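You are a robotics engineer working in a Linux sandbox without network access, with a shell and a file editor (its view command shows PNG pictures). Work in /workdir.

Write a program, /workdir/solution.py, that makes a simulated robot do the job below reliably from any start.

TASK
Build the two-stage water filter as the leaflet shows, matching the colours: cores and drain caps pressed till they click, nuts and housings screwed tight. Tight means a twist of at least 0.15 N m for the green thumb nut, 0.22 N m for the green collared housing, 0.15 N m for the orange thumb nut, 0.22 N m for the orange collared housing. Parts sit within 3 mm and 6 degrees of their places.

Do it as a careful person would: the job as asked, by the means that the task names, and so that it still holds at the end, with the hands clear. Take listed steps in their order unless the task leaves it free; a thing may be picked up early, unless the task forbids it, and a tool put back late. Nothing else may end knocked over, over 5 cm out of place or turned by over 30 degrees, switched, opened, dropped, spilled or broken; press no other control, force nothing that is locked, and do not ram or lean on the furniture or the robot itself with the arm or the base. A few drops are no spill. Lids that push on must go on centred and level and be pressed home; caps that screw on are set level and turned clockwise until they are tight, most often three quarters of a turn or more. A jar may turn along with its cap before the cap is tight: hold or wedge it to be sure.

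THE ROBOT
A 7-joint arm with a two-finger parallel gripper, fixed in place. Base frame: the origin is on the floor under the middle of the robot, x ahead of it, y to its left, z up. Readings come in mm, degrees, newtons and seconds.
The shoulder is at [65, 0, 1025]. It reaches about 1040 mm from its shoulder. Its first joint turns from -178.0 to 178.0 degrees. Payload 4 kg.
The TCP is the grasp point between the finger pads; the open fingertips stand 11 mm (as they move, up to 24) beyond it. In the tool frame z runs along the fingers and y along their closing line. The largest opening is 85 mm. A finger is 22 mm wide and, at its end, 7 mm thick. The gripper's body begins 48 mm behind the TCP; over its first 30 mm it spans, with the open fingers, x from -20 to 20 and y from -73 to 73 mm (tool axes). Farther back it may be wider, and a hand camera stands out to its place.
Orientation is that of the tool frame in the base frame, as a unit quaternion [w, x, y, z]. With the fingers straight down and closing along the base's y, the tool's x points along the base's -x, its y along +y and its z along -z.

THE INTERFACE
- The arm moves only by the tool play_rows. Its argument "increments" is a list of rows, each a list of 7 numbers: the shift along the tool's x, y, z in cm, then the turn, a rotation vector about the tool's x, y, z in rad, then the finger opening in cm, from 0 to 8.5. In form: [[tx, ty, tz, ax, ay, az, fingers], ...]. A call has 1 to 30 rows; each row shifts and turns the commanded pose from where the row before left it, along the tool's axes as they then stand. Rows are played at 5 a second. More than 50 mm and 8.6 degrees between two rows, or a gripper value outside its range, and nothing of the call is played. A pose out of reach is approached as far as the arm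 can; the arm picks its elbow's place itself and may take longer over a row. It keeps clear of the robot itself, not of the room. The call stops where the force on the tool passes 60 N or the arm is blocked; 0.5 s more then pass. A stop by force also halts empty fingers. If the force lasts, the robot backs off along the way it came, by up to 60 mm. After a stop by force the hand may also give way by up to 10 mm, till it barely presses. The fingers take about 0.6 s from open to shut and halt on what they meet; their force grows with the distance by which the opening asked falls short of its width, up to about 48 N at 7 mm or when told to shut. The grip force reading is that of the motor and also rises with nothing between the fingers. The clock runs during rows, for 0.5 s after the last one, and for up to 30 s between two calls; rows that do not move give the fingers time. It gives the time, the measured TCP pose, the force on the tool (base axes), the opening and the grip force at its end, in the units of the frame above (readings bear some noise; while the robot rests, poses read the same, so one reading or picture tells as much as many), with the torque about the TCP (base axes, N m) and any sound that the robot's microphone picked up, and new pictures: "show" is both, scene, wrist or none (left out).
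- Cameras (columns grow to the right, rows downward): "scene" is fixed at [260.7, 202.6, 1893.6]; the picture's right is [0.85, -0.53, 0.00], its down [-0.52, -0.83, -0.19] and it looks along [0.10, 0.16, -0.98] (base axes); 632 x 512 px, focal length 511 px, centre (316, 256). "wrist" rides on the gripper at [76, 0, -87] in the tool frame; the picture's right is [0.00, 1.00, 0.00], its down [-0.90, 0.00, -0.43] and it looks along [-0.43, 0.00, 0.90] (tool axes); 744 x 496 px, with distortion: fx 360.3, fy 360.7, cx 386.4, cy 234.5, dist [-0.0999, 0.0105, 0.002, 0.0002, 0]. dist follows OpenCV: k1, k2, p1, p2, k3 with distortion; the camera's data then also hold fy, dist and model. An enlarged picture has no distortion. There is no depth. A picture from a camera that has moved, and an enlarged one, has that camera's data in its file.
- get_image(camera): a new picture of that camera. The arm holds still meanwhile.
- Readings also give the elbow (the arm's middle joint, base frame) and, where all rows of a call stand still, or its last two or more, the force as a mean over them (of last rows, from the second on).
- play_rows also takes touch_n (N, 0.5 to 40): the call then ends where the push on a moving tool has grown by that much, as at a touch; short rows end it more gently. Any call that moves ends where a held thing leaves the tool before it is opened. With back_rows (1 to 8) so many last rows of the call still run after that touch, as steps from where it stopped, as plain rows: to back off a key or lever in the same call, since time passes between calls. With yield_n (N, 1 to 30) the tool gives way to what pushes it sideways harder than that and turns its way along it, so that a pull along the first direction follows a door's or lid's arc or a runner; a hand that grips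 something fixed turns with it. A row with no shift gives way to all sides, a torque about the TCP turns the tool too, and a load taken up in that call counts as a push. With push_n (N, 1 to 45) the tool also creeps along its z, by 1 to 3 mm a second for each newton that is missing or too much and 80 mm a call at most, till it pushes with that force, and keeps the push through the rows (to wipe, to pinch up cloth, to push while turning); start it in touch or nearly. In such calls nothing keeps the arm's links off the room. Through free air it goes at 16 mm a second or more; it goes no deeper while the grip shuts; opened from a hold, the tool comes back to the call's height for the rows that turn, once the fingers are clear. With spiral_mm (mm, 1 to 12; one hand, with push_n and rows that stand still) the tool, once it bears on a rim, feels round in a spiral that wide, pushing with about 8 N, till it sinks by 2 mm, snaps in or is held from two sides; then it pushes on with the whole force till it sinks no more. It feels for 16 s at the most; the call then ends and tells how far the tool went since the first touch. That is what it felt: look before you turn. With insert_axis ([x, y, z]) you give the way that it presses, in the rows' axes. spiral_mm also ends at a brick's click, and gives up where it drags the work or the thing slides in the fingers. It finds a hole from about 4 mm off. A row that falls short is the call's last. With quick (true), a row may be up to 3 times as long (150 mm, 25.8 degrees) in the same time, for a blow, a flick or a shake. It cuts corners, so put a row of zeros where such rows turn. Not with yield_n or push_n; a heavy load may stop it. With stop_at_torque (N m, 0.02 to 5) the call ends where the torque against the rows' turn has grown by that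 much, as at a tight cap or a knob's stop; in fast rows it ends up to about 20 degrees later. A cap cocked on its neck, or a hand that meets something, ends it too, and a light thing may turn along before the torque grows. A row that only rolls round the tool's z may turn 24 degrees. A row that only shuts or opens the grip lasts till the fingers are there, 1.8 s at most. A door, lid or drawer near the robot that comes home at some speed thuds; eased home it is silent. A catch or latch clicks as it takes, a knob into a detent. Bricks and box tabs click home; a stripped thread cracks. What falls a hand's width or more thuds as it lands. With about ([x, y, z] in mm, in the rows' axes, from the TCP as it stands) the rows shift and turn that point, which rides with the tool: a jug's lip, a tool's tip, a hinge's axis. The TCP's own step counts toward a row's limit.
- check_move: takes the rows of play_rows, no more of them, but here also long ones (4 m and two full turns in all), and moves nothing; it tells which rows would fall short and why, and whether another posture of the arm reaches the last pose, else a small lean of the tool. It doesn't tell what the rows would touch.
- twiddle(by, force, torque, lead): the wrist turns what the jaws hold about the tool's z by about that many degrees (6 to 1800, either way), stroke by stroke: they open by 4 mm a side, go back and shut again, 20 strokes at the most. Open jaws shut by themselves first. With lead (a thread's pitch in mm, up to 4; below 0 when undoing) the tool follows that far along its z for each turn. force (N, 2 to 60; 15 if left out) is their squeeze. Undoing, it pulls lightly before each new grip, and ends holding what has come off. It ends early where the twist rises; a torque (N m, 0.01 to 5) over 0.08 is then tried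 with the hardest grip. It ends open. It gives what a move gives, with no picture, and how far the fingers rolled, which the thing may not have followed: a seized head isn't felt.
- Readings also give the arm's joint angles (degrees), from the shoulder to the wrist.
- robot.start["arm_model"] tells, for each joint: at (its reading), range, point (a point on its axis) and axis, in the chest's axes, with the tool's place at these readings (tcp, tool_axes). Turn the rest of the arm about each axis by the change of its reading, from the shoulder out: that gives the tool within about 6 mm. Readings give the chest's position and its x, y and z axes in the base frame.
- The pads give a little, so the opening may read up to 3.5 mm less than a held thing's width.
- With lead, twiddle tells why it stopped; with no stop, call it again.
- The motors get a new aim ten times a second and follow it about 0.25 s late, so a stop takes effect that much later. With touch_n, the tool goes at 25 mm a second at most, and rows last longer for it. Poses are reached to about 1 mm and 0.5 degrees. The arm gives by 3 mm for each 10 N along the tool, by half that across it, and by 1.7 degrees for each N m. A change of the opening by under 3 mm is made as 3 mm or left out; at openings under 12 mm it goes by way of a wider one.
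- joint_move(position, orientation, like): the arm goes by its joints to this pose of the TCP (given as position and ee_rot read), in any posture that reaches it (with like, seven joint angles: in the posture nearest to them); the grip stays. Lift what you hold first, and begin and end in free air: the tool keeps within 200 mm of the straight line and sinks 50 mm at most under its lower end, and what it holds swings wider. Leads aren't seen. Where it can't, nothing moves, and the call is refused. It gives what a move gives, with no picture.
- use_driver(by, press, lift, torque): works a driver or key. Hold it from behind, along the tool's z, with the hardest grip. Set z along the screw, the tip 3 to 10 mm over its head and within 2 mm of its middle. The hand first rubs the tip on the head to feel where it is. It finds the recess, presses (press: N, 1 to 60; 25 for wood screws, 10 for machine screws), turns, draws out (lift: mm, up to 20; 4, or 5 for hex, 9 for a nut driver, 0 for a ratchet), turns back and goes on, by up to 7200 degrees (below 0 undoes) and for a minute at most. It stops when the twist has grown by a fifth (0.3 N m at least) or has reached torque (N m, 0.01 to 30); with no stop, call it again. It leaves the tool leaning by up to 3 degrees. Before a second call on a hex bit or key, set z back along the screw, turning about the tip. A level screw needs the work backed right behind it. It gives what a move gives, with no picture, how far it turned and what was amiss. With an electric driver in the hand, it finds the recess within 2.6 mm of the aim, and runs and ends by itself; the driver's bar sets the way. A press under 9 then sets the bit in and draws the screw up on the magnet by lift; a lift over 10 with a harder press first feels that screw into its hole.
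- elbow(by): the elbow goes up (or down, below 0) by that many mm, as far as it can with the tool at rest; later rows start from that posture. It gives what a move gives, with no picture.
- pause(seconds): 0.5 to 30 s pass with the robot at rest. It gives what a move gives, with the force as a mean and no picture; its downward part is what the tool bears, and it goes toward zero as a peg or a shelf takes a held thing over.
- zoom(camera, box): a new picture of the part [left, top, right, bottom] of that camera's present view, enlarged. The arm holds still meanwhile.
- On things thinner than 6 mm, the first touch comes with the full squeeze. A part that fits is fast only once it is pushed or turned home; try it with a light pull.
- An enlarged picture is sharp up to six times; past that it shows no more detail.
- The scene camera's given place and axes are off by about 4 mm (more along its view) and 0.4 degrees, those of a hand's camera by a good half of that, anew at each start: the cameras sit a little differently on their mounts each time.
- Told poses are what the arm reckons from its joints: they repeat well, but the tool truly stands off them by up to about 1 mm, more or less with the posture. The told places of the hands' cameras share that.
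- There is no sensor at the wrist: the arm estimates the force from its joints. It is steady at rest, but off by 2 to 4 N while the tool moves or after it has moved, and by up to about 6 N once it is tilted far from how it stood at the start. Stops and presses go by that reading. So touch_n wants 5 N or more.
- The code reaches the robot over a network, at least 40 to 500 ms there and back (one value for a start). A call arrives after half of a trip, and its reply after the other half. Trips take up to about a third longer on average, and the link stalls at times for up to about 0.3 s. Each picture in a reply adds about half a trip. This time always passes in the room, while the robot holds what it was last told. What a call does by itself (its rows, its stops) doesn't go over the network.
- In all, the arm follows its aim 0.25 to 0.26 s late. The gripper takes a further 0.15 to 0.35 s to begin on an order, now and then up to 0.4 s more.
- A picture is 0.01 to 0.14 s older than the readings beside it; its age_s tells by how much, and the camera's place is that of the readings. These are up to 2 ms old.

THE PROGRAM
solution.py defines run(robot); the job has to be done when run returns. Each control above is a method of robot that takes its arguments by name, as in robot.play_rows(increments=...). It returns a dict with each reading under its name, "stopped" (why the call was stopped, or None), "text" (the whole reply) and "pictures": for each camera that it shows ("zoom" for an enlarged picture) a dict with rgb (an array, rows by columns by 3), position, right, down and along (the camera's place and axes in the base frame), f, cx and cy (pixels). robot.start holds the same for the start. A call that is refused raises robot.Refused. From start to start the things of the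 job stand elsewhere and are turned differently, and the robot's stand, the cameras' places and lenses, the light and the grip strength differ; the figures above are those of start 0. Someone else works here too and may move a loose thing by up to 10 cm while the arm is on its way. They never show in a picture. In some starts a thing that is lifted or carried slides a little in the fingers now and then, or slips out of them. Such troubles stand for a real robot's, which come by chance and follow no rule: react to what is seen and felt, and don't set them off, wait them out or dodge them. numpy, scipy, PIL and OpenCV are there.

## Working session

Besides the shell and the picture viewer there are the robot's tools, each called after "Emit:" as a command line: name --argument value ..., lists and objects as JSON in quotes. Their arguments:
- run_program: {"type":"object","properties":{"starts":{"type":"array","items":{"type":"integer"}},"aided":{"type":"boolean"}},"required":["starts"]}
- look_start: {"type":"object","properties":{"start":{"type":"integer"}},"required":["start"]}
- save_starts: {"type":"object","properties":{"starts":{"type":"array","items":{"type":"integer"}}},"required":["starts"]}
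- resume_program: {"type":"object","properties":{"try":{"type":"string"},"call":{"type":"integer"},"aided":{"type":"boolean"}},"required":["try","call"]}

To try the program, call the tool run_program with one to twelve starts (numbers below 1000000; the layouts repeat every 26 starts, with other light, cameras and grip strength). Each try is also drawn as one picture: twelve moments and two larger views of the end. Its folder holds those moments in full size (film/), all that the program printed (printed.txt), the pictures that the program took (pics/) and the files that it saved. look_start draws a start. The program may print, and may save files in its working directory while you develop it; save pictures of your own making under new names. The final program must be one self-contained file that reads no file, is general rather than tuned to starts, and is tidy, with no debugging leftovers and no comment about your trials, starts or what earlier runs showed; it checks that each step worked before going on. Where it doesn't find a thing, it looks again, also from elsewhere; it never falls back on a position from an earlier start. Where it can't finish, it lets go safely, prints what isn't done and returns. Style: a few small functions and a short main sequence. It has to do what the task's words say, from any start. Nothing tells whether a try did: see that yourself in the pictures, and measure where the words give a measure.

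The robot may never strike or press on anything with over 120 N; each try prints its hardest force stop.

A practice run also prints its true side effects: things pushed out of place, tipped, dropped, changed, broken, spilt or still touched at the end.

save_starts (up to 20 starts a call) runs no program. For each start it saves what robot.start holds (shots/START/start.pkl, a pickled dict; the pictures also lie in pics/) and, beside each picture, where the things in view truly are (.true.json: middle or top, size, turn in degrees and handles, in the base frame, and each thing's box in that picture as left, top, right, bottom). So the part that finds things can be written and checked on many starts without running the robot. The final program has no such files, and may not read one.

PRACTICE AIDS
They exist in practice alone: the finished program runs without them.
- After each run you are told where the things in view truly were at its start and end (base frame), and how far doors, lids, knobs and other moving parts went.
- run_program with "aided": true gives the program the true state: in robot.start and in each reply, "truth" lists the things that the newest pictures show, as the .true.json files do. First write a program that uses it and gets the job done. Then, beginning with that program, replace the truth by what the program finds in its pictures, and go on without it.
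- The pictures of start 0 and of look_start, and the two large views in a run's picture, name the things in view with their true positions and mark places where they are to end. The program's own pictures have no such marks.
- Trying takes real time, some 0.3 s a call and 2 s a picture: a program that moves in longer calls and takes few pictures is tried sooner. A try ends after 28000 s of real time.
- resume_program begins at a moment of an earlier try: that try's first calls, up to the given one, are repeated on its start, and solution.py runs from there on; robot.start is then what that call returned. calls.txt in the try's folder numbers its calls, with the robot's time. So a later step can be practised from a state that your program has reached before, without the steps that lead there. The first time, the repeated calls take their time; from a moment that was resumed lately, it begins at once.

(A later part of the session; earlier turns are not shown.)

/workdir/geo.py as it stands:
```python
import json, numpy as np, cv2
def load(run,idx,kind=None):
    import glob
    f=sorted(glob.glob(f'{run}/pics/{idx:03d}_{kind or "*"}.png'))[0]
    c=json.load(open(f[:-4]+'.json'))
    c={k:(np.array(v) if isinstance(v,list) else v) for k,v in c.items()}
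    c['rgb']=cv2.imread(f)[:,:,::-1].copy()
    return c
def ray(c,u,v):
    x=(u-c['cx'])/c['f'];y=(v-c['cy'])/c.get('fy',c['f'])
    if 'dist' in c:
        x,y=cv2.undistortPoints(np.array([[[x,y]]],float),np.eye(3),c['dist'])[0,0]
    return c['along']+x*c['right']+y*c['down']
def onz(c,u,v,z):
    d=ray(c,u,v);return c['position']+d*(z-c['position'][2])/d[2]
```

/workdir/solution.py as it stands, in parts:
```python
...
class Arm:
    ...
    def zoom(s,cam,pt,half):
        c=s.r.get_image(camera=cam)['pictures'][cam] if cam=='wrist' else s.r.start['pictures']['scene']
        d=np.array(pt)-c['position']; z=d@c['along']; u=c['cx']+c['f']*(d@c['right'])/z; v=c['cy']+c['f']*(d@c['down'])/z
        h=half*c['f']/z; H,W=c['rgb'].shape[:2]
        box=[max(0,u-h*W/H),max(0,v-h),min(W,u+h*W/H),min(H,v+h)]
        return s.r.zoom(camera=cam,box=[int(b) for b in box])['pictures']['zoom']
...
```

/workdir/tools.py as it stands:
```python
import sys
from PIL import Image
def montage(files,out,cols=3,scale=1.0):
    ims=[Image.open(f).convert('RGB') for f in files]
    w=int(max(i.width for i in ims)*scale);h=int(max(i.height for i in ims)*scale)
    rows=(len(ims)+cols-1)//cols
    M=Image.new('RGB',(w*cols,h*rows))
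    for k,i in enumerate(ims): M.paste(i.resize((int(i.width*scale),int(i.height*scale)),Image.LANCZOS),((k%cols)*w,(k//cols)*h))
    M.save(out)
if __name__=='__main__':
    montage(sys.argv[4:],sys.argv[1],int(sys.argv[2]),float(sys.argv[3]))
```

View /tmp/a.png

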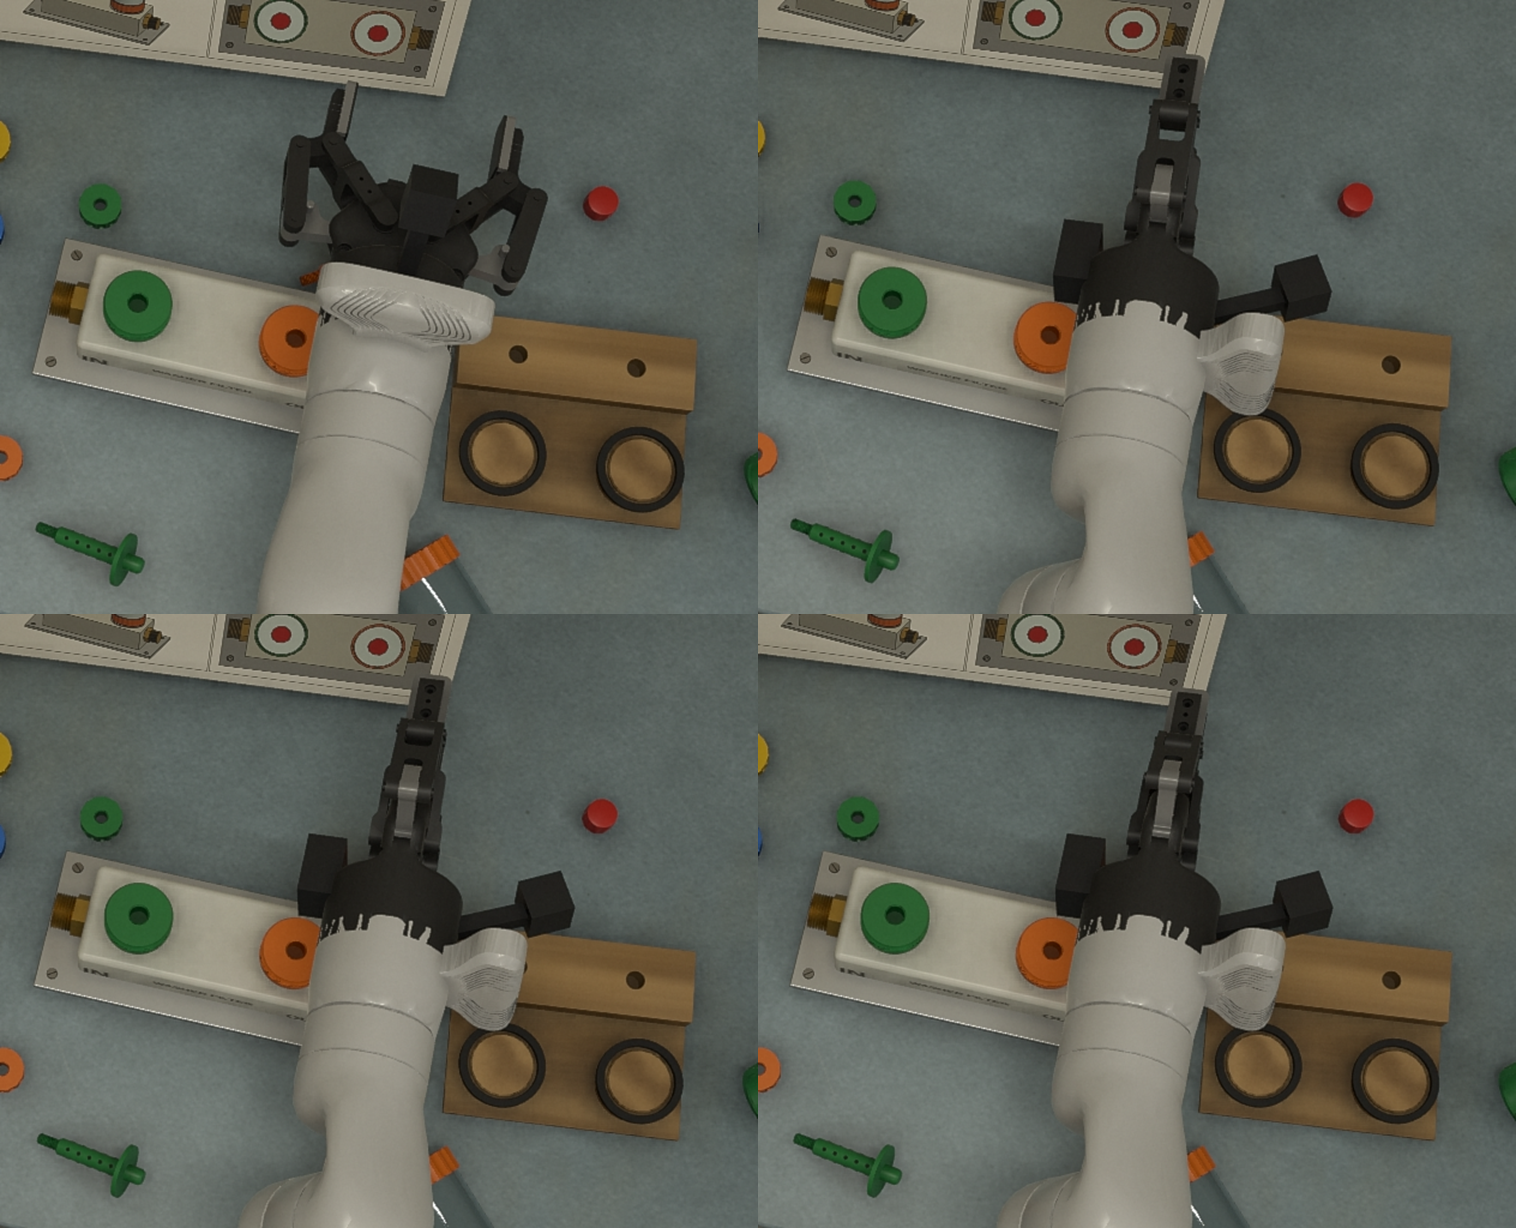

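```bash
cd /workdir; python3 -c "
from geo import *
import pickle,collections
def proj(c,P):
    d=np.atleast_2d(P)-c['position'];z=d@c['along'];x=d@c['right']/z;y=d@c['down']/z
    if 'dist' in c:
        r=x*x+y*y;k=1+c['dist'][0]*r+c['dist'][1]*r*r;x,y=x*k,y*k
    return np.c_[c['cx']+c['f']*x,c['cy']+c['f']*y]
D=collections.defaultdict(list)
t=np.linspace(0,6.28,24)
for i in range(13):
  s=pickle.load(open(f'shots/{i}/start.pkl','rb'))
  c=s['pictures']['wrist'];im=c['rgb']
  j=json.load(open(f'shots/{i}/pics/000_wrist.true.json'))
  for th in j['things']:
    if th['tilt'] or 'box' not in th: continue
    C=np.array(th['centre']);C[2]=th['foot_top_z'][1];R=th['size'][0]/2
    def med(r):
        uv=proj(c,C+np.c_[np.cos(t),np.sin(t),0*t]*r).astype(int)
        if (uv<0).any() or (uv[:,0]>=744).any() or (uv[:,1]>=290).any(): return None
        return np.median(im[uv[:,1],uv[:,0]],0)
    a=med(R*(.9 if 'seal' in th['name'] else .68));b=med(R+12)
    if a is not None and b is not None: D[th['name']].append((i,a,b))
for n,l in D.items():
    print(n); seen=set()
    for i,a,b in l:
        if i in seen: continue
        seen.add(i)
        h=cv2.cvtColor(np.uint8([[a]]),cv2.COLOR_RGB2HSV)[0,0]
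        print('   ',i,a.astype(int),b.astype(int),h)
"
python3 tools.py /tmp/a.png 4 0.62 shots/{1,2,3,4,5,6,7,8,9,10,11,12}/pics/000_wrist.png
```

```text
white felt pad
    0 [179 172 151] [103 108  98] [ 23  40 179]
    1 [128 121 108] [117 127 120] [ 20  40 128]
    2 [195 182 156] [103 110 101] [ 20  51 195]
    4 [224 207 179] [117 122 115] [ 19  51 224]
    5 [255 247 217] [159 163 145] [ 24  38 255]
    6 [230 215 185] [125 132 120] [ 20  50 230]
    8 [227 210 183] [119 128 119] [ 18  49 227]
    10 [221 214 192] [118 125 117] [ 23  33 221]
black carbon disc
    0 [45 43 40] [ 95 105 101] [18 28 45]
    4 [45 41 35] [100  99  93] [18 57 45]
    5 [67 62 55] [146 149 133] [18 46 67]
    8 [48 43 37] [111 114 104] [16 58 48]
    10 [53 51 48] [109 121 118] [18 24 53]
yellow strainer disc
    0 [134 104  17] [75 82 76] [ 22 223 134]
    1 [161 135  52] [133 130 122] [ 23 173 161]
    2 [198 158  27] [111 118 109] [ 23 220 198]
    3 [128 102  29] [115 119 106] [ 22 197 128]
    4 [196 152  32] [108 111 100] [ 22 213 196]
    5 [239 198  53] [140 146 135] [ 23 198 239]
    8 [205 160  33] [119 124 113] [ 22 214 205]
    10 [210 171  31] [123 136 131] [ 23 217 210]
blue softener ring
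    0 [ 52  93 145] [90 99 95] [107 164 145]
    4 [ 70 112 172] [126 131 125] [108 151 172]
    5 [ 90 150 220] [170 176 166] [106 151 220]
    6 [ 72 118 176] [119 125 114] [107 151 176]
    7 [ 62 100 152] [115 116 110] [107 151 152]
    8 [ 66 113 172] [113 116 107] [107 157 172]
housing seal
    1 [80 60 39] [88 74 45] [ 15 131  80]
    5 [72 56 37] [124  91  59] [ 16 124  72]
    7 [42 33 26] [100  72  46] [13 97 42]
    9 [35 32 25] [84 68 43] [21 73 35]
    10 [37 34 29] [87 77 55] [19 55 37]
    11 [58 53 47] [144 111  73] [16 48 58]
green thumb nut
    1 [ 56 116  60] [120 128 119] [ 62 132 116]
    2 [ 66 125  67] [132 138 130] [ 61 120 125]
    4 [ 72 125  71] [133 137 128] [ 59 110 125]
    5 [ 98 165  95] [164 170 159] [ 59 108 165]
    8 [ 49 110  51] [111 113  99] [ 61 141 110]
    12 [ 63 141  68] [142 154 144] [ 62 141 141]
red drain cap
    1 [158  89  80] [135 141 132] [  3 126 158]
    3 [169  45  34] [114 120 112] [  2 204 169]
    5 [179 102  90] [143 150 138] [  4 127 179]
    8 [170  50  40] [122 128 119] [  2 195 170]
    9 [121  43  36] [77 87 84] [  2 179 121]
    10 [182  57  49] [144 154 152] [  2 186 182]
    12 [164  56  45] [112 120 110] [  3 185 164]
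```

View /tmp/a.png

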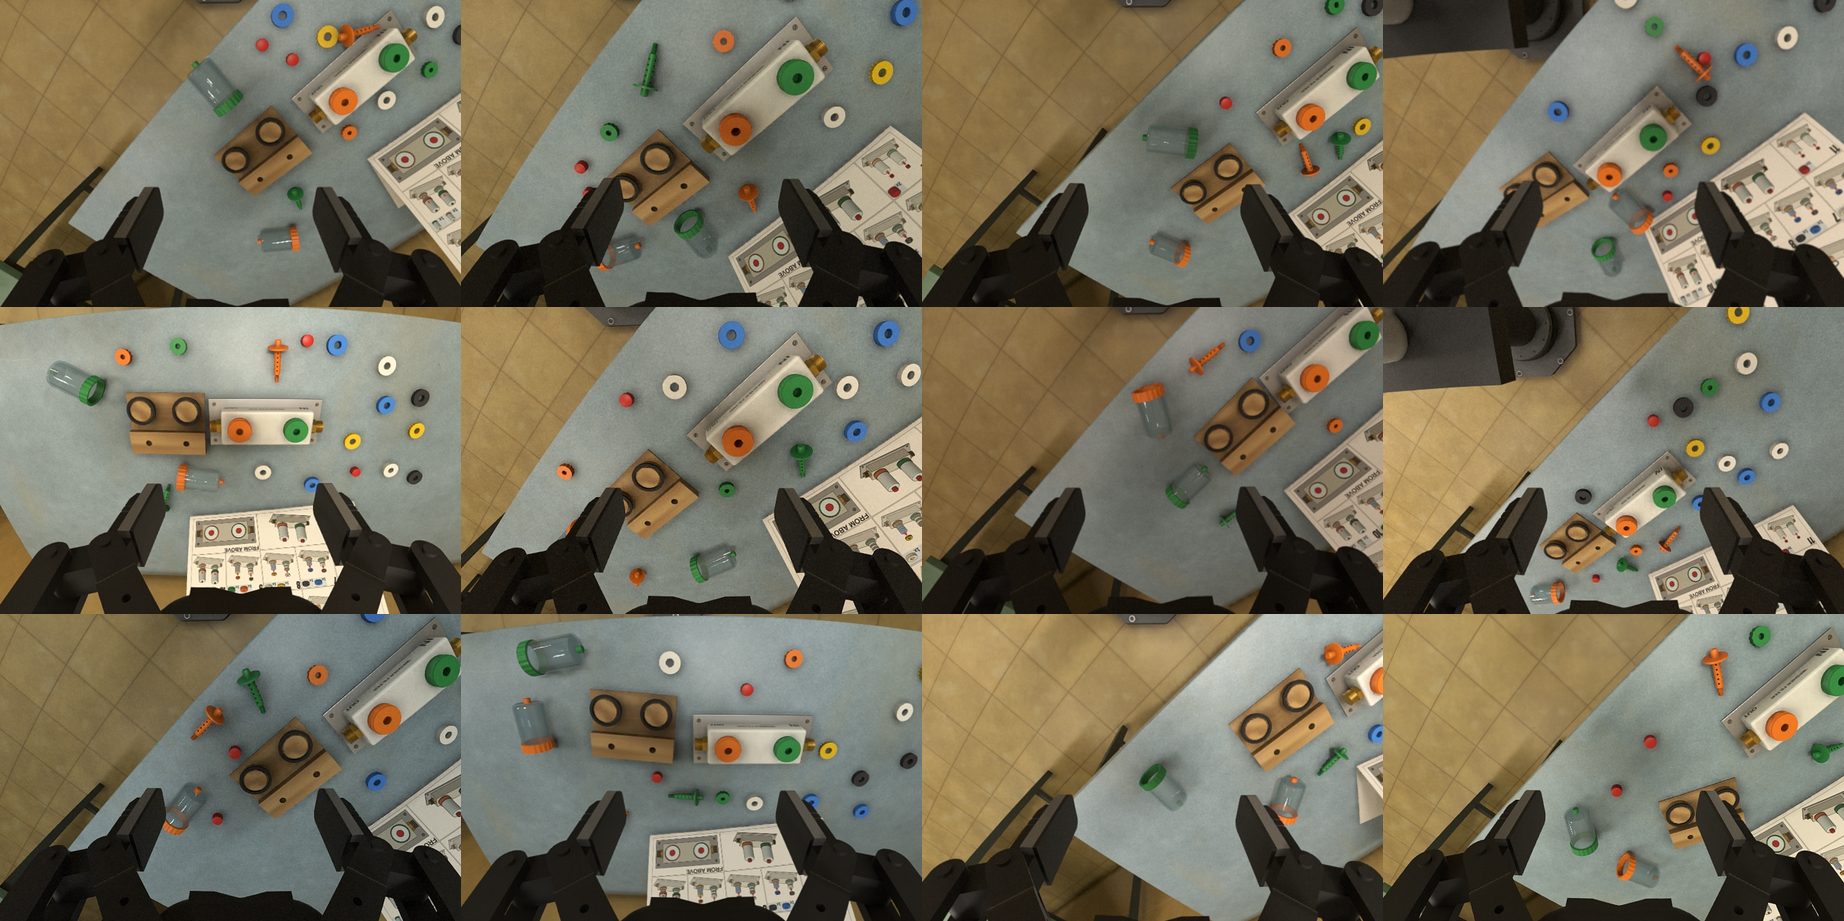

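```bash
cd /workdir; mkdir -p src; cat > src/a_base.py <<'E'
"""Builds the two-stage water filter shown on the leaflet.

Lengths are in mm and angles in degrees. A pose is a 4x4 matrix. Every part is a solid of
revolution: its pose has its origin in the middle of its lower end and its z along its axis.
"""
from dataclasses import dataclass, field

import cv2
import numpy as np
from scipy import ndimage, optimize
from scipy.spatial import ConvexHull
from scipy.spatial.transform import Rotation

X, Y, Z = np.eye(3)


class Trouble(Exception):
    """A step did not work out."""


# ---------------------------------------------------------------- geometry

def unit(v):
    return v / np.maximum(np.linalg.norm(v, axis=-1, keepdims=True), 1e-9)


def wrap(angle):
    return (angle + 180) % 360 - 180


def heading(v):
    return np.degrees(np.arctan2(v[1], v[0]))


def angle_between(a, b):
    return np.degrees(np.arccos(np.clip(unit(a) @ unit(b), -1, 1)))


def turn(axis, degrees):
    return Rotation.from_rotvec(unit(axis) * np.radians(degrees)).as_matrix()


def pose_of(position, axes=np.eye(3)):
    pose = np.eye(4)
    pose[:3, :3], pose[:3, 3] = axes, position
    return pose


def carried(pose, points):
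    return points @ pose[:3, :3].T + pose[:3, 3]


def shifted(pose, by):
    return pose_of(pose[:3, 3] + by, pose[:3, :3])


def swung(pose, rotation, pivot):
    return pose_of(pivot + rotation @ (pose[:3, 3] - pivot), rotation @ pose[:3, :3])


def tool_axes(yaw, lean=0.0):
    """Fingers down with the camera's side towards yaw; lean swings the fingertips to that side."""
    return turn(Z, yaw) @ np.diag([1.0, -1.0, -1.0]) @ turn(Y, lean)


def yaw_and_lean(pose):
    yaw = heading(pose[:3, 1]) + 90
    return yaw, np.degrees(np.arctan2(pose[:3, 2] @ turn(Z, yaw)[:, 0], -pose[2, 2]))


def circle(count):
    angles = np.arange(count) * 2 * np.pi / count
    return np.stack([np.cos(angles), np.sin(angles), 0 * angles], axis=1)


def finger_reach(opening):
    """How far the fingertips stand beyond the TCP."""
    return np.interp(opening, [0, 11, 22, 37, 48, 58, 72, 85], [24.4, 24.4, 24.2, 22.9, 21.4, 19.4, 15.7, 10.8])


E
cat > src/b_parts.py <<'E'
# ---------------------------------------------------------------- the parts

@dataclass(frozen=True)
class Kind:
    """A sort of part. Solids are cylinders (from, to, radius) along its axis; bores are rims (height, radius)."""
    form: str
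    colour: str
    solids: tuple
    bores: tuple = ()
    glass: tuple = ()

    @property
    def name(self):
        return f"{self.colour} {self.form}"

    @property
    def length(self):
        return max(solid[1] for solid in self.solids)

    @property
    def radius(self):
        return max(solid[2] for solid in self.solids)


def ring(form, colour, height, radius, bore):
    return Kind(form, colour, ((0, height, radius),), ((height, bore),) if bore else ())


STAGES = ("green", "orange")
DISC = {colour: ring("disc", colour, height, 18.2, 7.0)
        for colour, height in (("white", 10), ("black", 10), ("blue", 11), ("yellow", 8))}
SEAL = ring("seal", "black", 4, 28.9, 23.4)
CAP = ring("cap", "red", 14, 10.6, 0)
NUT = {colour: ring("nut", colour, 11, 14.6, 4.7) for colour in STAGES}
BOSS = {colour: ring("boss", colour, 16, 22.2, 6.4) for colour in STAGES}
CORE = {colour: Kind("core", colour, ((0.5, 12, 5.5), (12, 15, 18.2), (15, 62, 5.5), (63, 77.5, 3.9)))
        for colour in STAGES}
HOUSING = {colour: Kind("housing", colour, ((0, 18, 28.5), (90, 98, 5.5)), ((0, 23.5),), ((18, 90, 26),))
           for colour in STAGES}


E
cat > src/c_vision.py <<'E'
# ---------------------------------------------------------------- pictures

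HUES = {"red": (-12, 13), "orange": (15, 31), "yellow": (37, 56), "green": (95, 160), "blue": (200, 232)}
SATURATIONS = {"red": 0.36, "orange": 0.45, "yellow": 0.5, "green": 0.3, "blue": 0.42}


class View:
    """A picture with its camera; mount corrects the camera's told pose."""

    def __init__(self, picture, mount=np.eye(4)):
        self.rgb = picture["rgb"]
        self.told = pose_of(picture["position"], np.column_stack([picture[k] for k in ("right", "down", "along")]))
        self.pose = self.told @ mount
        self.eye = self.pose[:3, 3]
        self.focal = np.array([picture["f"], picture.get("fy", picture["f"])])
        self.centre = np.array([picture["cx"], picture["cy"]]) - 0.5
        self.distortion = picture.get("dist", np.zeros(5))
        self.size = np.array(self.rgb.shape[1::-1])

    def project(self, points):
        local = (points - self.eye) @ self.pose[:3, :3]
        x, y = (local[..., k] / np.maximum(local[..., 2], 1e-3) for k in (0, 1))
        k1, k2, p1, p2, _ = self.distortion
        r2 = np.minimum(x * x + y * y, 4.0)
        radial = 1 + k1 * r2 + k2 * r2 * r2
        bent = np.stack([x * radial + 2 * p1 * x * y + p2 * (r2 + 2 * x * x),
                         y * radial + 2 * p2 * x * y + p1 * (r2 + 2 * y * y)], axis=-1)
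        return bent * self.focal + self.centre

    def on_level(self, pixels, z):
        """The points at height z that these pixels show."""
        flat = ((np.reshape(pixels, (-1, 1, 2)) - self.centre) / self.focal).astype(float)
        flat = cv2.undistortPoints(flat, np.eye(3), np.asarray(self.distortion, float))[:, 0]
        rays = np.column_stack([flat, np.ones(len(flat))]) @ self.pose[:3, :3].T
        return self.eye + rays * (z - self.eye[2]) / np.minimum(rays[:, 2:], -1e-3)

    def pixels_per_mm(self, points):
        return self.focal[0] / np.maximum((points - self.eye) @ self.pose[:3, 2], 1.0)

    def frames(self, points, margin=2):
        pixels = self.project(points)
        return np.all((pixels > margin) & (pixels < self.size - 1 - margin), axis=-1)

    def mask(self, colour):
        """How surely each pixel has this colour, from 0 to 1."""
        hue, saturation, value = cv2.split(cv2.cvtColor(
            cv2.GaussianBlur(self.rgb.astype(np.float32), (0, 0), 0.7), cv2.COLOR_RGB2HSV))
        low, high = HUES[colour]
        in_hue = (high - low) / 2 - np.abs(wrap(hue - (low + high) / 2))
        return (np.clip(in_hue / 4 + 0.5, 0, 1) * np.clip((saturation - SATURATIONS[colour]) / 0.12 + 0.5, 0, 1)
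                * np.clip((value - 15) / 15, 0, 1))


def sample(image, pixels):
    grid = pixels.reshape(-1, pixels.shape[-2], 2).astype(np.float32)
    values = cv2.remap(image, grid, None, cv2.INTER_LINEAR, borderMode=cv2.BORDER_REPLICATE)
    return values.reshape(pixels.shape[:-1] + image.shape[2:])


def hidden_by_hand(points, eye, tool, opening):
    """Which points lie behind a finger or the palm."""
    rays = points[:, None] + (eye - points)[:, None] * np.linspace(0, 0.95, 96)[:, None]
    x, y, z = np.moveaxis(carried(np.linalg.inv(tool), rays), -1, 0)
    back, out = finger_reach(opening) - z, np.abs(y) - opening / 2
    finger = (np.abs(x) < 12.5) & (back > -1.5) & (out > -1.2) & (out < 9 + 0.25 * back)
    links = (np.abs(x) < 21) & (back > 36) & (out > -np.clip(back - 40, 0, 50)) & (np.abs(y) < 76)
    return (finger | links).any(axis=1)


def hidden_by_itself(kind, points, eye):
    """Which points, in the part's own frame, lie behind the part."""
    rays = points[:, None] + unit(eye - points)[:, None] * np.geomspace(0.7, 100, 40)[:, None]
    height, radius = rays[..., 2], np.hypot(rays[..., 0], rays[..., 1])
    hidden = np.zeros(len(points), bool)
    for low, high, outer in kind.solids:
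        inner = kind.bores[0][1] if kind.bores and outer > kind.bores[0][1] + 1 else -1
        hidden |= ((height > low + 0.15) & (height < high - 0.15) & (radius < outer - 0.15)
                   & (radius > inner + 0.15)).any(axis=1)
    return hidden


def visible_edges(kind, pose, eye):
    """Points on the rims and outlines of a part that the eye sees, with their directions."""
    eye = carried(np.linalg.inv(pose), eye)
    points, tangents = [], []
    rims = [(height, r) for low, high, r in kind.solids for height in (low, high)] + list(kind.bores)
    for height, r in rims:
        spokes = circle(int(np.clip(5 * r, 24, 110)))
        points.append(spokes * r + height * Z)
        tangents.append(np.cross(Z, spokes))
    for low, high, r in kind.solids:
        heights = np.arange(low + 1, high - 0.5, 1.0)[:, None]
        beside = np.degrees(np.arccos(min(1.0, r / max(np.hypot(*eye[:2]), 1e-6))))
        for side in (-1, 1) if beside > 30 else ():
            points.append(turn(Z, heading(eye) + side * beside)[:, 0] * r + heights * Z)
            tangents.append(np.tile(Z, (len(heights), 1)))
    points, tangents = np.concatenate(points), np.concatenate(tangents)
    seen = ~hidden_by_itself(kind, points, eye)
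    return carried(pose, points[seen]), tangents[seen] @ pose[:3, :3].T


def edge_strengths(view, features, points, normals, offsets):
    """How clear an edge the picture has at these offsets (mm) across each point's edge, from 0 to 1."""
    scale = view.pixels_per_mm(points)[:, None, None]
    pixels = view.project(points)[:, None] + normals[:, None] * offsets[:, None] * scale
    half = normals[:, None] * np.maximum(0.22 * scale, 1.1)
    contrast = np.sum((sample(features, pixels + half) - sample(features, pixels - half)) ** 2, axis=-1)
    return contrast / (contrast + 0.2 ** 2) + 0.03 * np.sqrt(contrast)


def best_blend(strengths, offsets, slopes, start, spread):
    """The blend of movements that lays the most points on edges, by a narrowing random search."""
    random = np.random.default_rng(0)
    rows, step = np.arange(len(slopes)), offsets[1] - offsets[0]
    mean, covariance = np.zeros(len(start)), np.eye(len(start)) * spread ** 2
    for count in (4000, 1000, 600, 400, 400, 300, 300):
        tries = random.multivariate_normal(mean, covariance, count)
        tries[0] = mean
        index = np.clip(np.rint((tries @ slopes.T - offsets[0]) / step), 0, len(offsets) - 1).astype(int)
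        scores = strengths[rows, index].mean(axis=1) - 0.004 * np.sum((tries + start) ** 2, axis=1)
        best = tries[np.argsort(-scores)[:25]]
        mean = best[0]
        covariance = 1.3 * (best - mean).T @ (best - mean) / len(best) + 1e-9 * np.eye(len(start))
    return mean


def fit(view, kind, pose, shifts, turns=(), hand=None):
    """Moves a part's model onto its edges in the picture.

    shifts (mm) and turns (axis times degrees) are the ways in which it may move, each as long as
    it is likely to be. Gives the pose and the share of the model's edges that the picture shows.
    """
    pixel = 1 / view.pixels_per_mm(pose[:3, 3])
    layers = np.log(cv2.GaussianBlur(view.rgb.astype(np.float32), (0, 0), max(0.6, 0.08 / pixel)) + 8)
    features = np.dstack([layers, 0.5 * view.mask(kind.colour)]) if kind.colour in HUES else layers
    moves = np.array([[*s, 0, 0, 0] for s in shifts] + [[0, 0, 0, *np.radians(t)] for t in turns])
    blend, share = np.zeros(len(moves)), 0.0
    for spread, slack in ((1.0, 0.7), (0.4, 0.4), (0.2, 0.25), (0.1, 0.15)):
        pivot = carried(pose, Z * kind.length / 2)
        points, tangents = visible_edges(kind, pose, view.eye)
        seen = view.frames(points)
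        if hand:
            seen &= ~hidden_by_hand(points, view.eye, *hand)
        if seen.sum() < 30:
            return pose, 0.0
        points, tangents = points[seen], tangents[seen]
        pixels = view.project(points)
        normals = unit(view.project(points + 0.1 * tangents) - pixels) @ [[0, 1], [-1, 0]]
        steps = moves[:, None, :3] + np.cross(moves[:, None, 3:], points - pivot)
        slopes = 100 * np.sum((view.project(points + 0.01 * steps) - pixels) * normals, axis=-1).T
        slopes /= view.pixels_per_mm(points)[:, None]
        span = 1.5 + 2.5 * spread * np.linalg.norm(slopes, axis=1).max()
        offsets = np.arange(-span, span, max(0.04, slack / 4))
        sharp = edge_strengths(view, features, points, normals, offsets)
        strengths = ndimage.gaussian_filter1d(sharp, slack / (offsets[1] - offsets[0]), axis=1)
        change = best_blend(strengths / np.percentile(strengths.max(axis=1), 80), offsets, slopes, blend, spread)
        blend += change
        move = change @ moves
        pose = shifted(swung(pose, Rotation.from_rotvec(move[3:]).as_matrix(), pivot), move[:3])
        near = np.abs(offsets - (slopes @ change)[:, None]) < 0.35
        share = np.mean((sharp * near).max(axis=1) > 0.3)
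    return pose, share


E
cat > src/d_arm.py <<'E'
# ---------------------------------------------------------------- the arm

class Arm:
    """Moves the tool to poses in the base frame and keeps the newest readings."""

    def __init__(self, robot):
        self.robot = robot
        self.mount = np.eye(4)
        self.wide = robot.start["pictures"]["wrist"]
        self.note(robot.start)
        self.aim = self.pose
        self.opening = self.gap
        self.camera_in_tool = np.linalg.inv(self.pose) @ View(self.wide).told

    def note(self, reply):
        w, x, y, z = reply["ee_rot"]
        self.pose = pose_of(reply["position"], Rotation.from_quat([x, y, z, w]).as_matrix())
        self.gap = reply["finger_gap"]
        self.force = np.array(reply["wrist_force"])
        self.joints = np.array(reply["joint angles"])
        self.reply = reply
        return reply

    def row(self, step=np.eye(4)):
        return [*map(float, step[:3, 3] / 10), *map(float, Rotation.from_matrix(step[:3, :3]).as_rotvec()),
                float(np.clip(self.opening, 0, 85) / 10)]

    def move(self, *poses, opening=None, step=45.0, rest=0, **options):
        """Goes through the poses in straight lines. Gives why it stopped early, or None."""
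        if opening is not None:
            self.opening = opening
        aims, last = [], self.aim
        for pose in poses:
            shift = pose[:3, 3] - last[:3, 3]
            spin = Rotation.from_matrix(pose[:3, :3] @ last[:3, :3].T).as_rotvec()
            count = max(1, int(np.ceil(max(np.linalg.norm(shift) / step, np.degrees(np.linalg.norm(spin)) / 8))))
            aims += [pose_of(last[:3, 3] + shift * k / count,
                             Rotation.from_rotvec(spin * k / count).as_matrix() @ last[:3, :3])
                     for k in range(1, count + 1)]
            last = pose
        aims += [last] * rest
        for first in range(0, len(aims), 30):
            batch = aims[first:first + 30]
            rows = [self.row(np.linalg.inv(a) @ b) for a, b in zip([self.aim] + batch, batch)]
            self.note(self.robot.play_rows(increments=rows, show="none", **options))
            self.aim = batch[-1]
            if self.reply["stopped"]:
                self.aim = self.pose
                break
        return self.reply["stopped"]

    def settle(self, pose, within=0.6):
        """Goes to a pose in free air and corrects what the arm misses it by."""
        for _ in range(4):
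            stopped = self.move(pose, rest=1, step=15.0)
            if stopped or np.linalg.norm(self.pose[:3, 3] - pose[:3, 3]) < within:
                return stopped
            self.aim = pose_of((self.aim[:3, 3] + 2 * self.pose[:3, 3]) / 3, self.pose[:3, :3])
        return None

    def grip(self, opening):
        self.move(self.aim, opening=opening, rest=2)

    def look(self):
        return View(self.robot.get_image(camera="wrist")["pictures"]["wrist"], self.mount)

    def look_at(self, points):
        """An enlarged hand-camera picture that holds these points."""
        told = self.pose @ self.camera_in_tool
        lens = View({**self.wide, "position": told[:3, 3], "right": told[:3, 0], "down": told[:3, 1],
                     "along": told[:3, 2]}, self.mount)
        pixels = lens.project(points)
        half = lens.size / 2 * np.clip((np.ptp(pixels, axis=0) * 1.06 / lens.size).max(), 1 / 6, 0.9)
        middle = np.clip((pixels.min(axis=0) + pixels.max(axis=0)) / 2, half, lens.size - half)
        box = [int(v) for v in (*(middle - half), *(middle + half))]
        return View(self.robot.zoom(camera="wrist", box=box)["pictures"]["zoom"], self.mount)

    @property
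    def hand(self):
        return self.pose, self.gap


def hull_points(kind, pose, margin=0.0):
    return carried(pose, np.concatenate([circle(12) * (r + margin) + Z * height for low, high, r in kind.solids
                                         for height in (low - margin, high + margin)]))


E
cat > dev.py <<'E'
# ---- development hooks
import time as _time
_n=[0]
_fit=fit
def draw(view,kind,pose,hand=None,img=None,col=(255,0,255)):
    img=view.rgb[:,:,::-1].copy() if img is None else img
    P,_=visible_edges(kind,pose,view.eye)
    if hand: P=P[~hidden_by_hand(P,view.eye,*hand)]
    for u,v in view.project(P):
        if abs(u)<5000 and abs(v)<5000: cv2.circle(img,(int(round(u)),int(round(v))),1,col,-1)
    return img
def say(a,tag):
    r=a.reply
    print(tag,'t',r['t'],'p',a.pose[:3,3],'d',np.round(a.pose[:3,3]-a.aim[:3,3],1),'F',r['wrist_force'],'M',r['moment'],'gap',r['finger_gap'],r['gripper_force'],'q',np.round(a.joints).astype(int),(r['stopped'] or '')[:200],[ (k,v) for k,v in r.items() if k not in ('t','position','ee_rot','wrist_force','moment','finger_gap','gripper_force','joint angles','elbow','chest position','chest axes','stopped','text','pictures','truth','mean force','arm_model') and 'joints allow' not in k])
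def fitd(view,kind,pose,shifts,turns=(),hand=None):
    t=_time.process_time()
    p,s=_fit(view,kind,pose,shifts,turns,hand)
    _n[0]+=1
    img=draw(view,kind,p,hand)
    cv2.putText(img,f'{_n[0]} {kind.name} {s:.2f}',(5,22),0,.7,(0,255,255),2)
    cv2.imwrite(f'fit_{_n[0]:03d}.jpg',img)
    print('   fit',_n[0],kind.name,np.round(p[:3,3],2),np.round(p[:3,2],3),'moved',np.round(p[:3,3]-pose[:3,3],2),'share %.2f'%s,'%.2fs'%(_time.process_time()-t))
    return p,s
def truth(a,name):
    for t in a.robot.get_image(camera='scene').get('truth',[]):
        if name in t['name']: print('   TRUE',t['name'],t['centre'],t['yaw'],t['tilt'],t['foot_top_z'])
E
cat > exp.py <<'E'
def calibrate(arm,bosses):
    mid=(bosses['green']+bosses['orange'])/2; az=heading(mid-[65,0,0]); sights=[]
    for yaw,h in ((110,75),(0,75),(-110,75),(-110,150),(0,150),(110,150)):
        R=tool_axes(az+yaw)
        arm.move(pose_of(mid+Z*h,R),rest=2,opening=85)
        v=arm.look_at(np.concatenate([hull_points(BOSS[c],pose_of(bosses[c]-16*Z),8) for c in STAGES]))
        for k,c in enumerate(STAGES):
            p,s=fitd(v,BOSS[c],pose_of(bosses[c]-16*Z),[4*X,4*Y,3*Z],hand=arm.hand)
            sights.append((k,v.told,carried(np.linalg.inv(v.pose),p[:3,3]+16*Z)))
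    arm.move(pose_of(mid+Z*150,tool_axes(az)))
    arm.move(pose_of(bosses['green']+Z*35,tool_axes(az)),opening=15,rest=3)
    arm.move(pose_of(bosses['green']+Z*15,tool_axes(az)),step=2,touch_n=7); say(arm,'touch')
    top=arm.pose[2,3]-finger_reach(arm.gap)
    arm.move(shifted(arm.aim,Z*60))
    def res(x):
        M=pose_of(x[:3],Rotation.from_rotvec(np.radians(x[3:6])).as_matrix())
        out=[x[:3]/2.5*.15,x[3:6]/.3*.15]
        for k,told,loc in sights:
            e=carried(np.linalg.inv(told@M),np.array([*x[6+2*k:8+2*k],top]))-loc*x[10]
            d=unit(loc); out.append(e-.7*d*(e@d))
        return np.concatenate(out)
    s=optimize.least_squares(res,[0]*6+[*bosses['green'][:2],*bosses['orange'][:2],1])
    print('cal',np.round(s.x,3),top); print(np.round(s.fun[6:].reshape(-1,3),2))
    x=s.x; arm.mount=pose_of(x[:3],Rotation.from_rotvec(np.radians(x[3:6])).as_matrix())
    return {c:np.array([*x[6+2*k:8+2*k],top]) for k,c in enumerate(STAGES)}
def run(robot):
    np.set_printoptions(suppress=True,linewidth=200)
    a=Arm(robot)
    a.move(pose_of([400,400,950],tool_axes(160)))
    B=calibrate(a,{'green':np.array([449,450,800.]),'orange':np.array([523,376,800.])})
    for pos,yaw in (([605,243,758],40),):
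        R=tool_axes(yaw)
        a.move(pose_of(np.array(pos)+[0,0,120],R),opening=75); a.settle(pose_of(np.array(pos)+[0,0,45],R))
        p,s=fitd(a.look_at(hull_points(SEAL,pose_of(pos),6)),SEAL,pose_of(pos),[3*X,3*Y,1*Z],hand=a.hand)
        a.settle(pose_of(p[:3,3]+Z*(19.4-0.5),R)); say(a,'at seal')
        for g in (62,59,56):
            a.grip(g); say(a,'grip')
        held=np.linalg.inv(a.pose)@p
        a.move(shifted(a.aim,Z*30),step=10,rest=2); say(a,'lift')
        p,s=fitd(a.look_at(hull_points(SEAL,a.pose@held,6)),SEAL,a.pose@held,[2*R[:,0],.3*R[:,1],2*R[:,2]],[3*R[:,1]],hand=a.hand)
        a.move(shifted(a.aim,Z*50)); a.move(pose_of(B['green']+Z*60,R),rest=2); say(a,'over')
        p,s=fitd(a.look_at(hull_points(SEAL,a.pose@held,6)),SEAL,a.pose@held,[2*R[:,0],.3*R[:,1],2*R[:,2]],[3*R[:,1]],hand=a.hand)
        T=shifted(a.pose,B['green']-p[:3,3])
        a.settle(shifted(T,Z*4)); say(a,'above')
        a.move(shifted(T,-Z*19),step=2,touch_n=7); say(a,'down')
        a.grip(68); a.move(shifted(a.aim,Z*50),rest=2)
        fitd(a.look_at(hull_points(SEAL,pose_of(B['green']-16*Z),6)),SEAL,pose_of(B['green']-16*Z),[2*X,2*Y,2*Z],hand=a.hand)
        truth(a,'seal')
E
cat src/*.py dev.py exp.py > solution.py
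```

```text
(no output)
```

Emit:
run_program --starts '[0]' --aided true

```text
start 0: the program ran to its end; ended at 56 s after 37 calls; force stops 0; side effects: none; picture: runs/006_start0/film.png
truly, at the start (base frame, mm): housing seal middle [605.0, 243.0, 760.0], turned -39.0 degrees; white felt pad middle [243.0, 544.0, 745.0], turned 120.0 degrees; black carbon disc middle [223.0, 736.0, 745.0], turned -144.0 degrees; white felt pad middle [219.0, 644.0, 745.0], turned 17.0 degrees; black carbon disc middle [186.0, 502.0, 745.0], turned 137.0 degrees; white felt pad middle [255.0, 398.0, 745.0], turned -39.0 degrees; housing seal middle [677.0, 185.0, 760.0], turned -39.0 degrees; yellow strainer disc middle [70.0, 609.0, 744.0], turned -139.0 degrees; blue softener ring middle [88.0, 697.0, 746.0], turned 117.0 degrees; blue softener ring middle [319.0, 726.0, 746.0], turned -118.0 degrees; blue softener ring middle [390.0, 567.0, 746.0], turned -130.0 degrees; yellow strainer disc middle [427.0, 620.0, 744.0], turned -119.0 degrees; green core tube middle [338.0, 336.0, 752.0], turned 160.0 degrees; green thumb nut middle [471.0, 536.0, 745.0], turned -48.0 degrees; green collared housing middle [787.0, 122.0, 768.0], turned -3.0 degrees; red drain cap middle [768.0, 353.0, 747.0], turned -109.0 degrees
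truly, at the end (base frame, mm): housing seal middle [605.0, 242.0, 760.0], turned -38.0 degrees; white felt pad middle [243.0, 544.0, 745.0], turned 120.0 degrees; black carbon disc middle [223.0, 736.0, 745.0], turned -144.0 degrees; white felt pad middle [219.0, 644.0, 745.0], turned 17.0 degrees; white felt pad middle [255.0, 398.0, 745.0], turned -39.0 degrees; housing seal middle [677.0, 185.0, 760.0], turned -39.0 degrees; yellow strainer disc middle [70.0, 609.0, 744.0], turned -139.0 degrees; blue softener ring middle [88.0, 697.0, 746.0], turned 117.0 degrees; blue softener ring middle [319.0, 726.0, 746.0], turned -118.0 degrees; blue softener ring middle [390.0, 567.0, 746.0], turned -130.0 degrees; yellow strainer disc middle [427.0, 620.0, 744.0], turned -119.0 degrees; green core tube middle [338.0, 336.0, 752.0], turned 160.0 degrees; green thumb nut middle [471.0, 536.0, 745.0], turned -48.0 degrees; green collared housing middle [787.0, 122.0, 768.0], turned -3.0 degrees; red drain cap middle [768.0, 353.0, 747.0], turned -109.0 degrees; orange core tube middle [597.0, 407.0, 752.0], turned 130.0 degrees
 row 9', "the force on the tool changed by as much as was asked; the commanded pose now lies on the row's line, as far along as the tool got")]
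cal [  1.91   -0.32   -1.403  -0.41    0.124  -0.018 448.184 451.367 522.948 376.101   1.015] 799.9836363636363
[[ 0.17  0.12  0.07]
 [-0.03 -0.19 -0.16]
 [ 0.   -0.08 -0.11]
 [ 0.13 -0.09 -0.05]
 [-0.05 -0.1  -0.21]
 [-0.25  0.3   0.25]
 [ 0.08 -0.19 -0.3 ]
 [-0.13 -0.24  0.28]
 [-0.2   0.19  0.07]
 [ 0.26  0.26  0.33]
 [ 0.09 -0.2   0.27]
 [-0.03 -0.1  -0.44]]
   fit 13 black seal [606.49 242.78 759.08] [0. 0. 1.] moved [ 1.49 -0.22  1.08] share 1.00 0.08s
at seal t 37.4 p [606.6 242.9 778.2] d [0.1 0.1 0.2] F [-0.2, 0.1, -0.5] M [-0.09, -0.16, 0.06] gap 74.9 0.0 q [ 41  58  35  72 -34  60  38]  []
grip t 39.0 p [606.7 242.9 778.2] d [0.2 0.1 0.2] F [-0.1, 0.2, -0.5] M [-0.1, -0.14, 0.06] gap 61.6 0.1 q [ 41  58  35  72 -34  60  38]  []
grip t 40.3 p [606.7 242.9 778.2] d [0.2 0.1 0.2] F [-0.1, 0.1, -0.5] M [-0.09, -0.15, 0.06] gap 58.7 0.1 q [ 41  58  35  72 -34  60  38]  []
grip t 41.5 p [606.7 242.9 778.2] d [0.2 0.1 0.2] F [-0.2, 0.1, -0.6] M [-0.09, -0.16, 0.06] gap 56.8 3.4 q [ 41  58  35  72 -34  60  38]  []
lift t 43.1 p [606.2 243.5 807.9] d [-0.3  0.7 -0.1] F [-0.3, -0.5, -0.9] M [0.09, -0.18, -0.01] gap 55.7 0.1 q [ 41  55  36  71 -32  63  37]  []
   fit 14 black seal [608.1  245.04 787.75] [0.055 0.046 0.997] moved [ 2.11  1.66 -1.02] share 0.30 0.07s
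over t 46.7 p [447.9 452.4 858.6] d [-0.3  1.  -1.4] F [0.1, -1.1, -0.3] M [0.16, -0.15, 0.06] gap 55.7 0.0 q [ 67  52  37  69 -30  69  10]  []
   fit 15 black seal [445.27 450.31 843.14] [0.059 0.045 0.997] moved [-2.33 -1.98  3.66] share 0.24 0.07s
above t 49.4 p [450.7 453.4 819.7] d [-0.1 -0.1  0.3] F [-0.6, -0.1, -1.6] M [-0.07, -0.35, 0.02] gap 56.0 0.1 q [ 67  55  37  71 -33  65  12]  []
down t 52.3 p [450.4 453.1 804. ] d [0. 0. 0.] F [-1.7, -1.3, 0.0] M [0.12, -0.33, 0.17] gap 56.0 0.2 q [ 67  56  36  71 -33  63  12] stopped in row 11: the force on the tool changed by as much as was asked; the commanded pose now lies on the row's line, as far along as the tool got [('stopped in row 11', "the force on the tool changed by as much as was asked; the commanded pose now lies on the row's line, as far along as the tool got")]
   fit 16 black seal [442.81 446.85 785.1 ] [0. 0. 1.] moved [-5.37 -4.52  1.12] share 0.55 0.07s
   TRUE housing seal [605.0, 242.0, 760.0] -38.0 0 [758.0, 762.0]
   TRUE housing seal [677.0, 185.0, 760.0] -39.0 0 [758.0, 762.0]
```

```bash
cd /workdir; R=runs/006_start0; ls $R; head -14 $R/printed.txt | cut -c1-200; python3 tools.py /tmp/a.png 3 0.8 $R/fit_001.jpg $R/fit_004.jpg $R/fit_013.jpg $R/fit_014.jpg $R/fit_015.jpg $R/fit_016.jpg
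```

```text
calls.txt
film
film.png
fit_001.jpg
fit_002.jpg
fit_003.jpg
fit_004.jpg
fit_005.jpg
fit_006.jpg
fit_007.jpg
fit_008.jpg
fit_009.jpg
fit_010.jpg
fit_011.jpg
fit_012.jpg
fit_013.jpg
fit_014.jpg
fit_015.jpg
fit_016.jpg
pics
printed.txt
solution.py
   fit 1 green boss [446.36 449.31 785.2 ] [0. 0. 1.] moved [-2.64 -0.69  1.2 ] share 1.00 0.09s
   fit 2 orange boss [520.58 374.94 784.03] [0. 0. 1.] moved [-2.42 -1.06  0.03] share 0.97 0.07s
   fit 3 green boss [448.02 453.36 784.58] [0. 0. 1.] moved [-0.98  3.36  0.58] share 0.85 0.08s
   fit 4 orange boss [521.63 379.23 784.64] [0. 0. 1.] moved [-1.37  3.23  0.64] share 0.89 0.07s
   fit 5 green boss [451.16 450.93 783.79] [0. 0. 1.] moved [ 2.16  0.93 -0.21] share 0.91 0.08s
   fit 6 orange boss [524.92 375.75 785.63] [0. 0. 1.] moved [ 1.92 -0.25  1.63] share 1.00 0.06s
   fit 7 green boss [451.57 450.66 784.69] [0. 0. 1.] moved [2.57 0.66 0.69] share 0.90 0.07s
   fit 8 orange boss [525.18 375.78 787.39] [0. 0. 1.] moved [ 2.18 -0.22  3.39] share 1.00 0.06s
   fit 9 green boss [448.86 453.92 786.11] [0. 0. 1.] moved [-0.14  3.92  2.11] share 0.90 0.08s
   fit 10 orange boss [522.23 380.38 786.69] [0. 0. 1.] moved [-0.77  4.38  2.69] share 1.00 0.07s
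   fit 11 green boss [445.98 449.4  787.25] [0. 0. 1.] moved [-3.02 -0.6   3.25] share 1.00 0.07s
   fit 12 orange boss [520.25 374.91 784.29] [0. 0. 1.] moved [-2.75 -1.09  0.29] share 0.94 0.07s
touch t 30.2 p [449.2 449.4 824.3] d [0. 0. 0.] F [-0.8, -0.4, -0.1] M [0.14, -0.29, 0.1] gap 15.6 0.1 q [ 66  54  36  71 -32  65  16] stopped in row 9: the force on the tool changed by as much as was
cal [  1.91   -0.32   -1.403  -0.41    0.124  -0.018 448.184 451.367 522.948 376.101   1.015] 799.9836363636363
```

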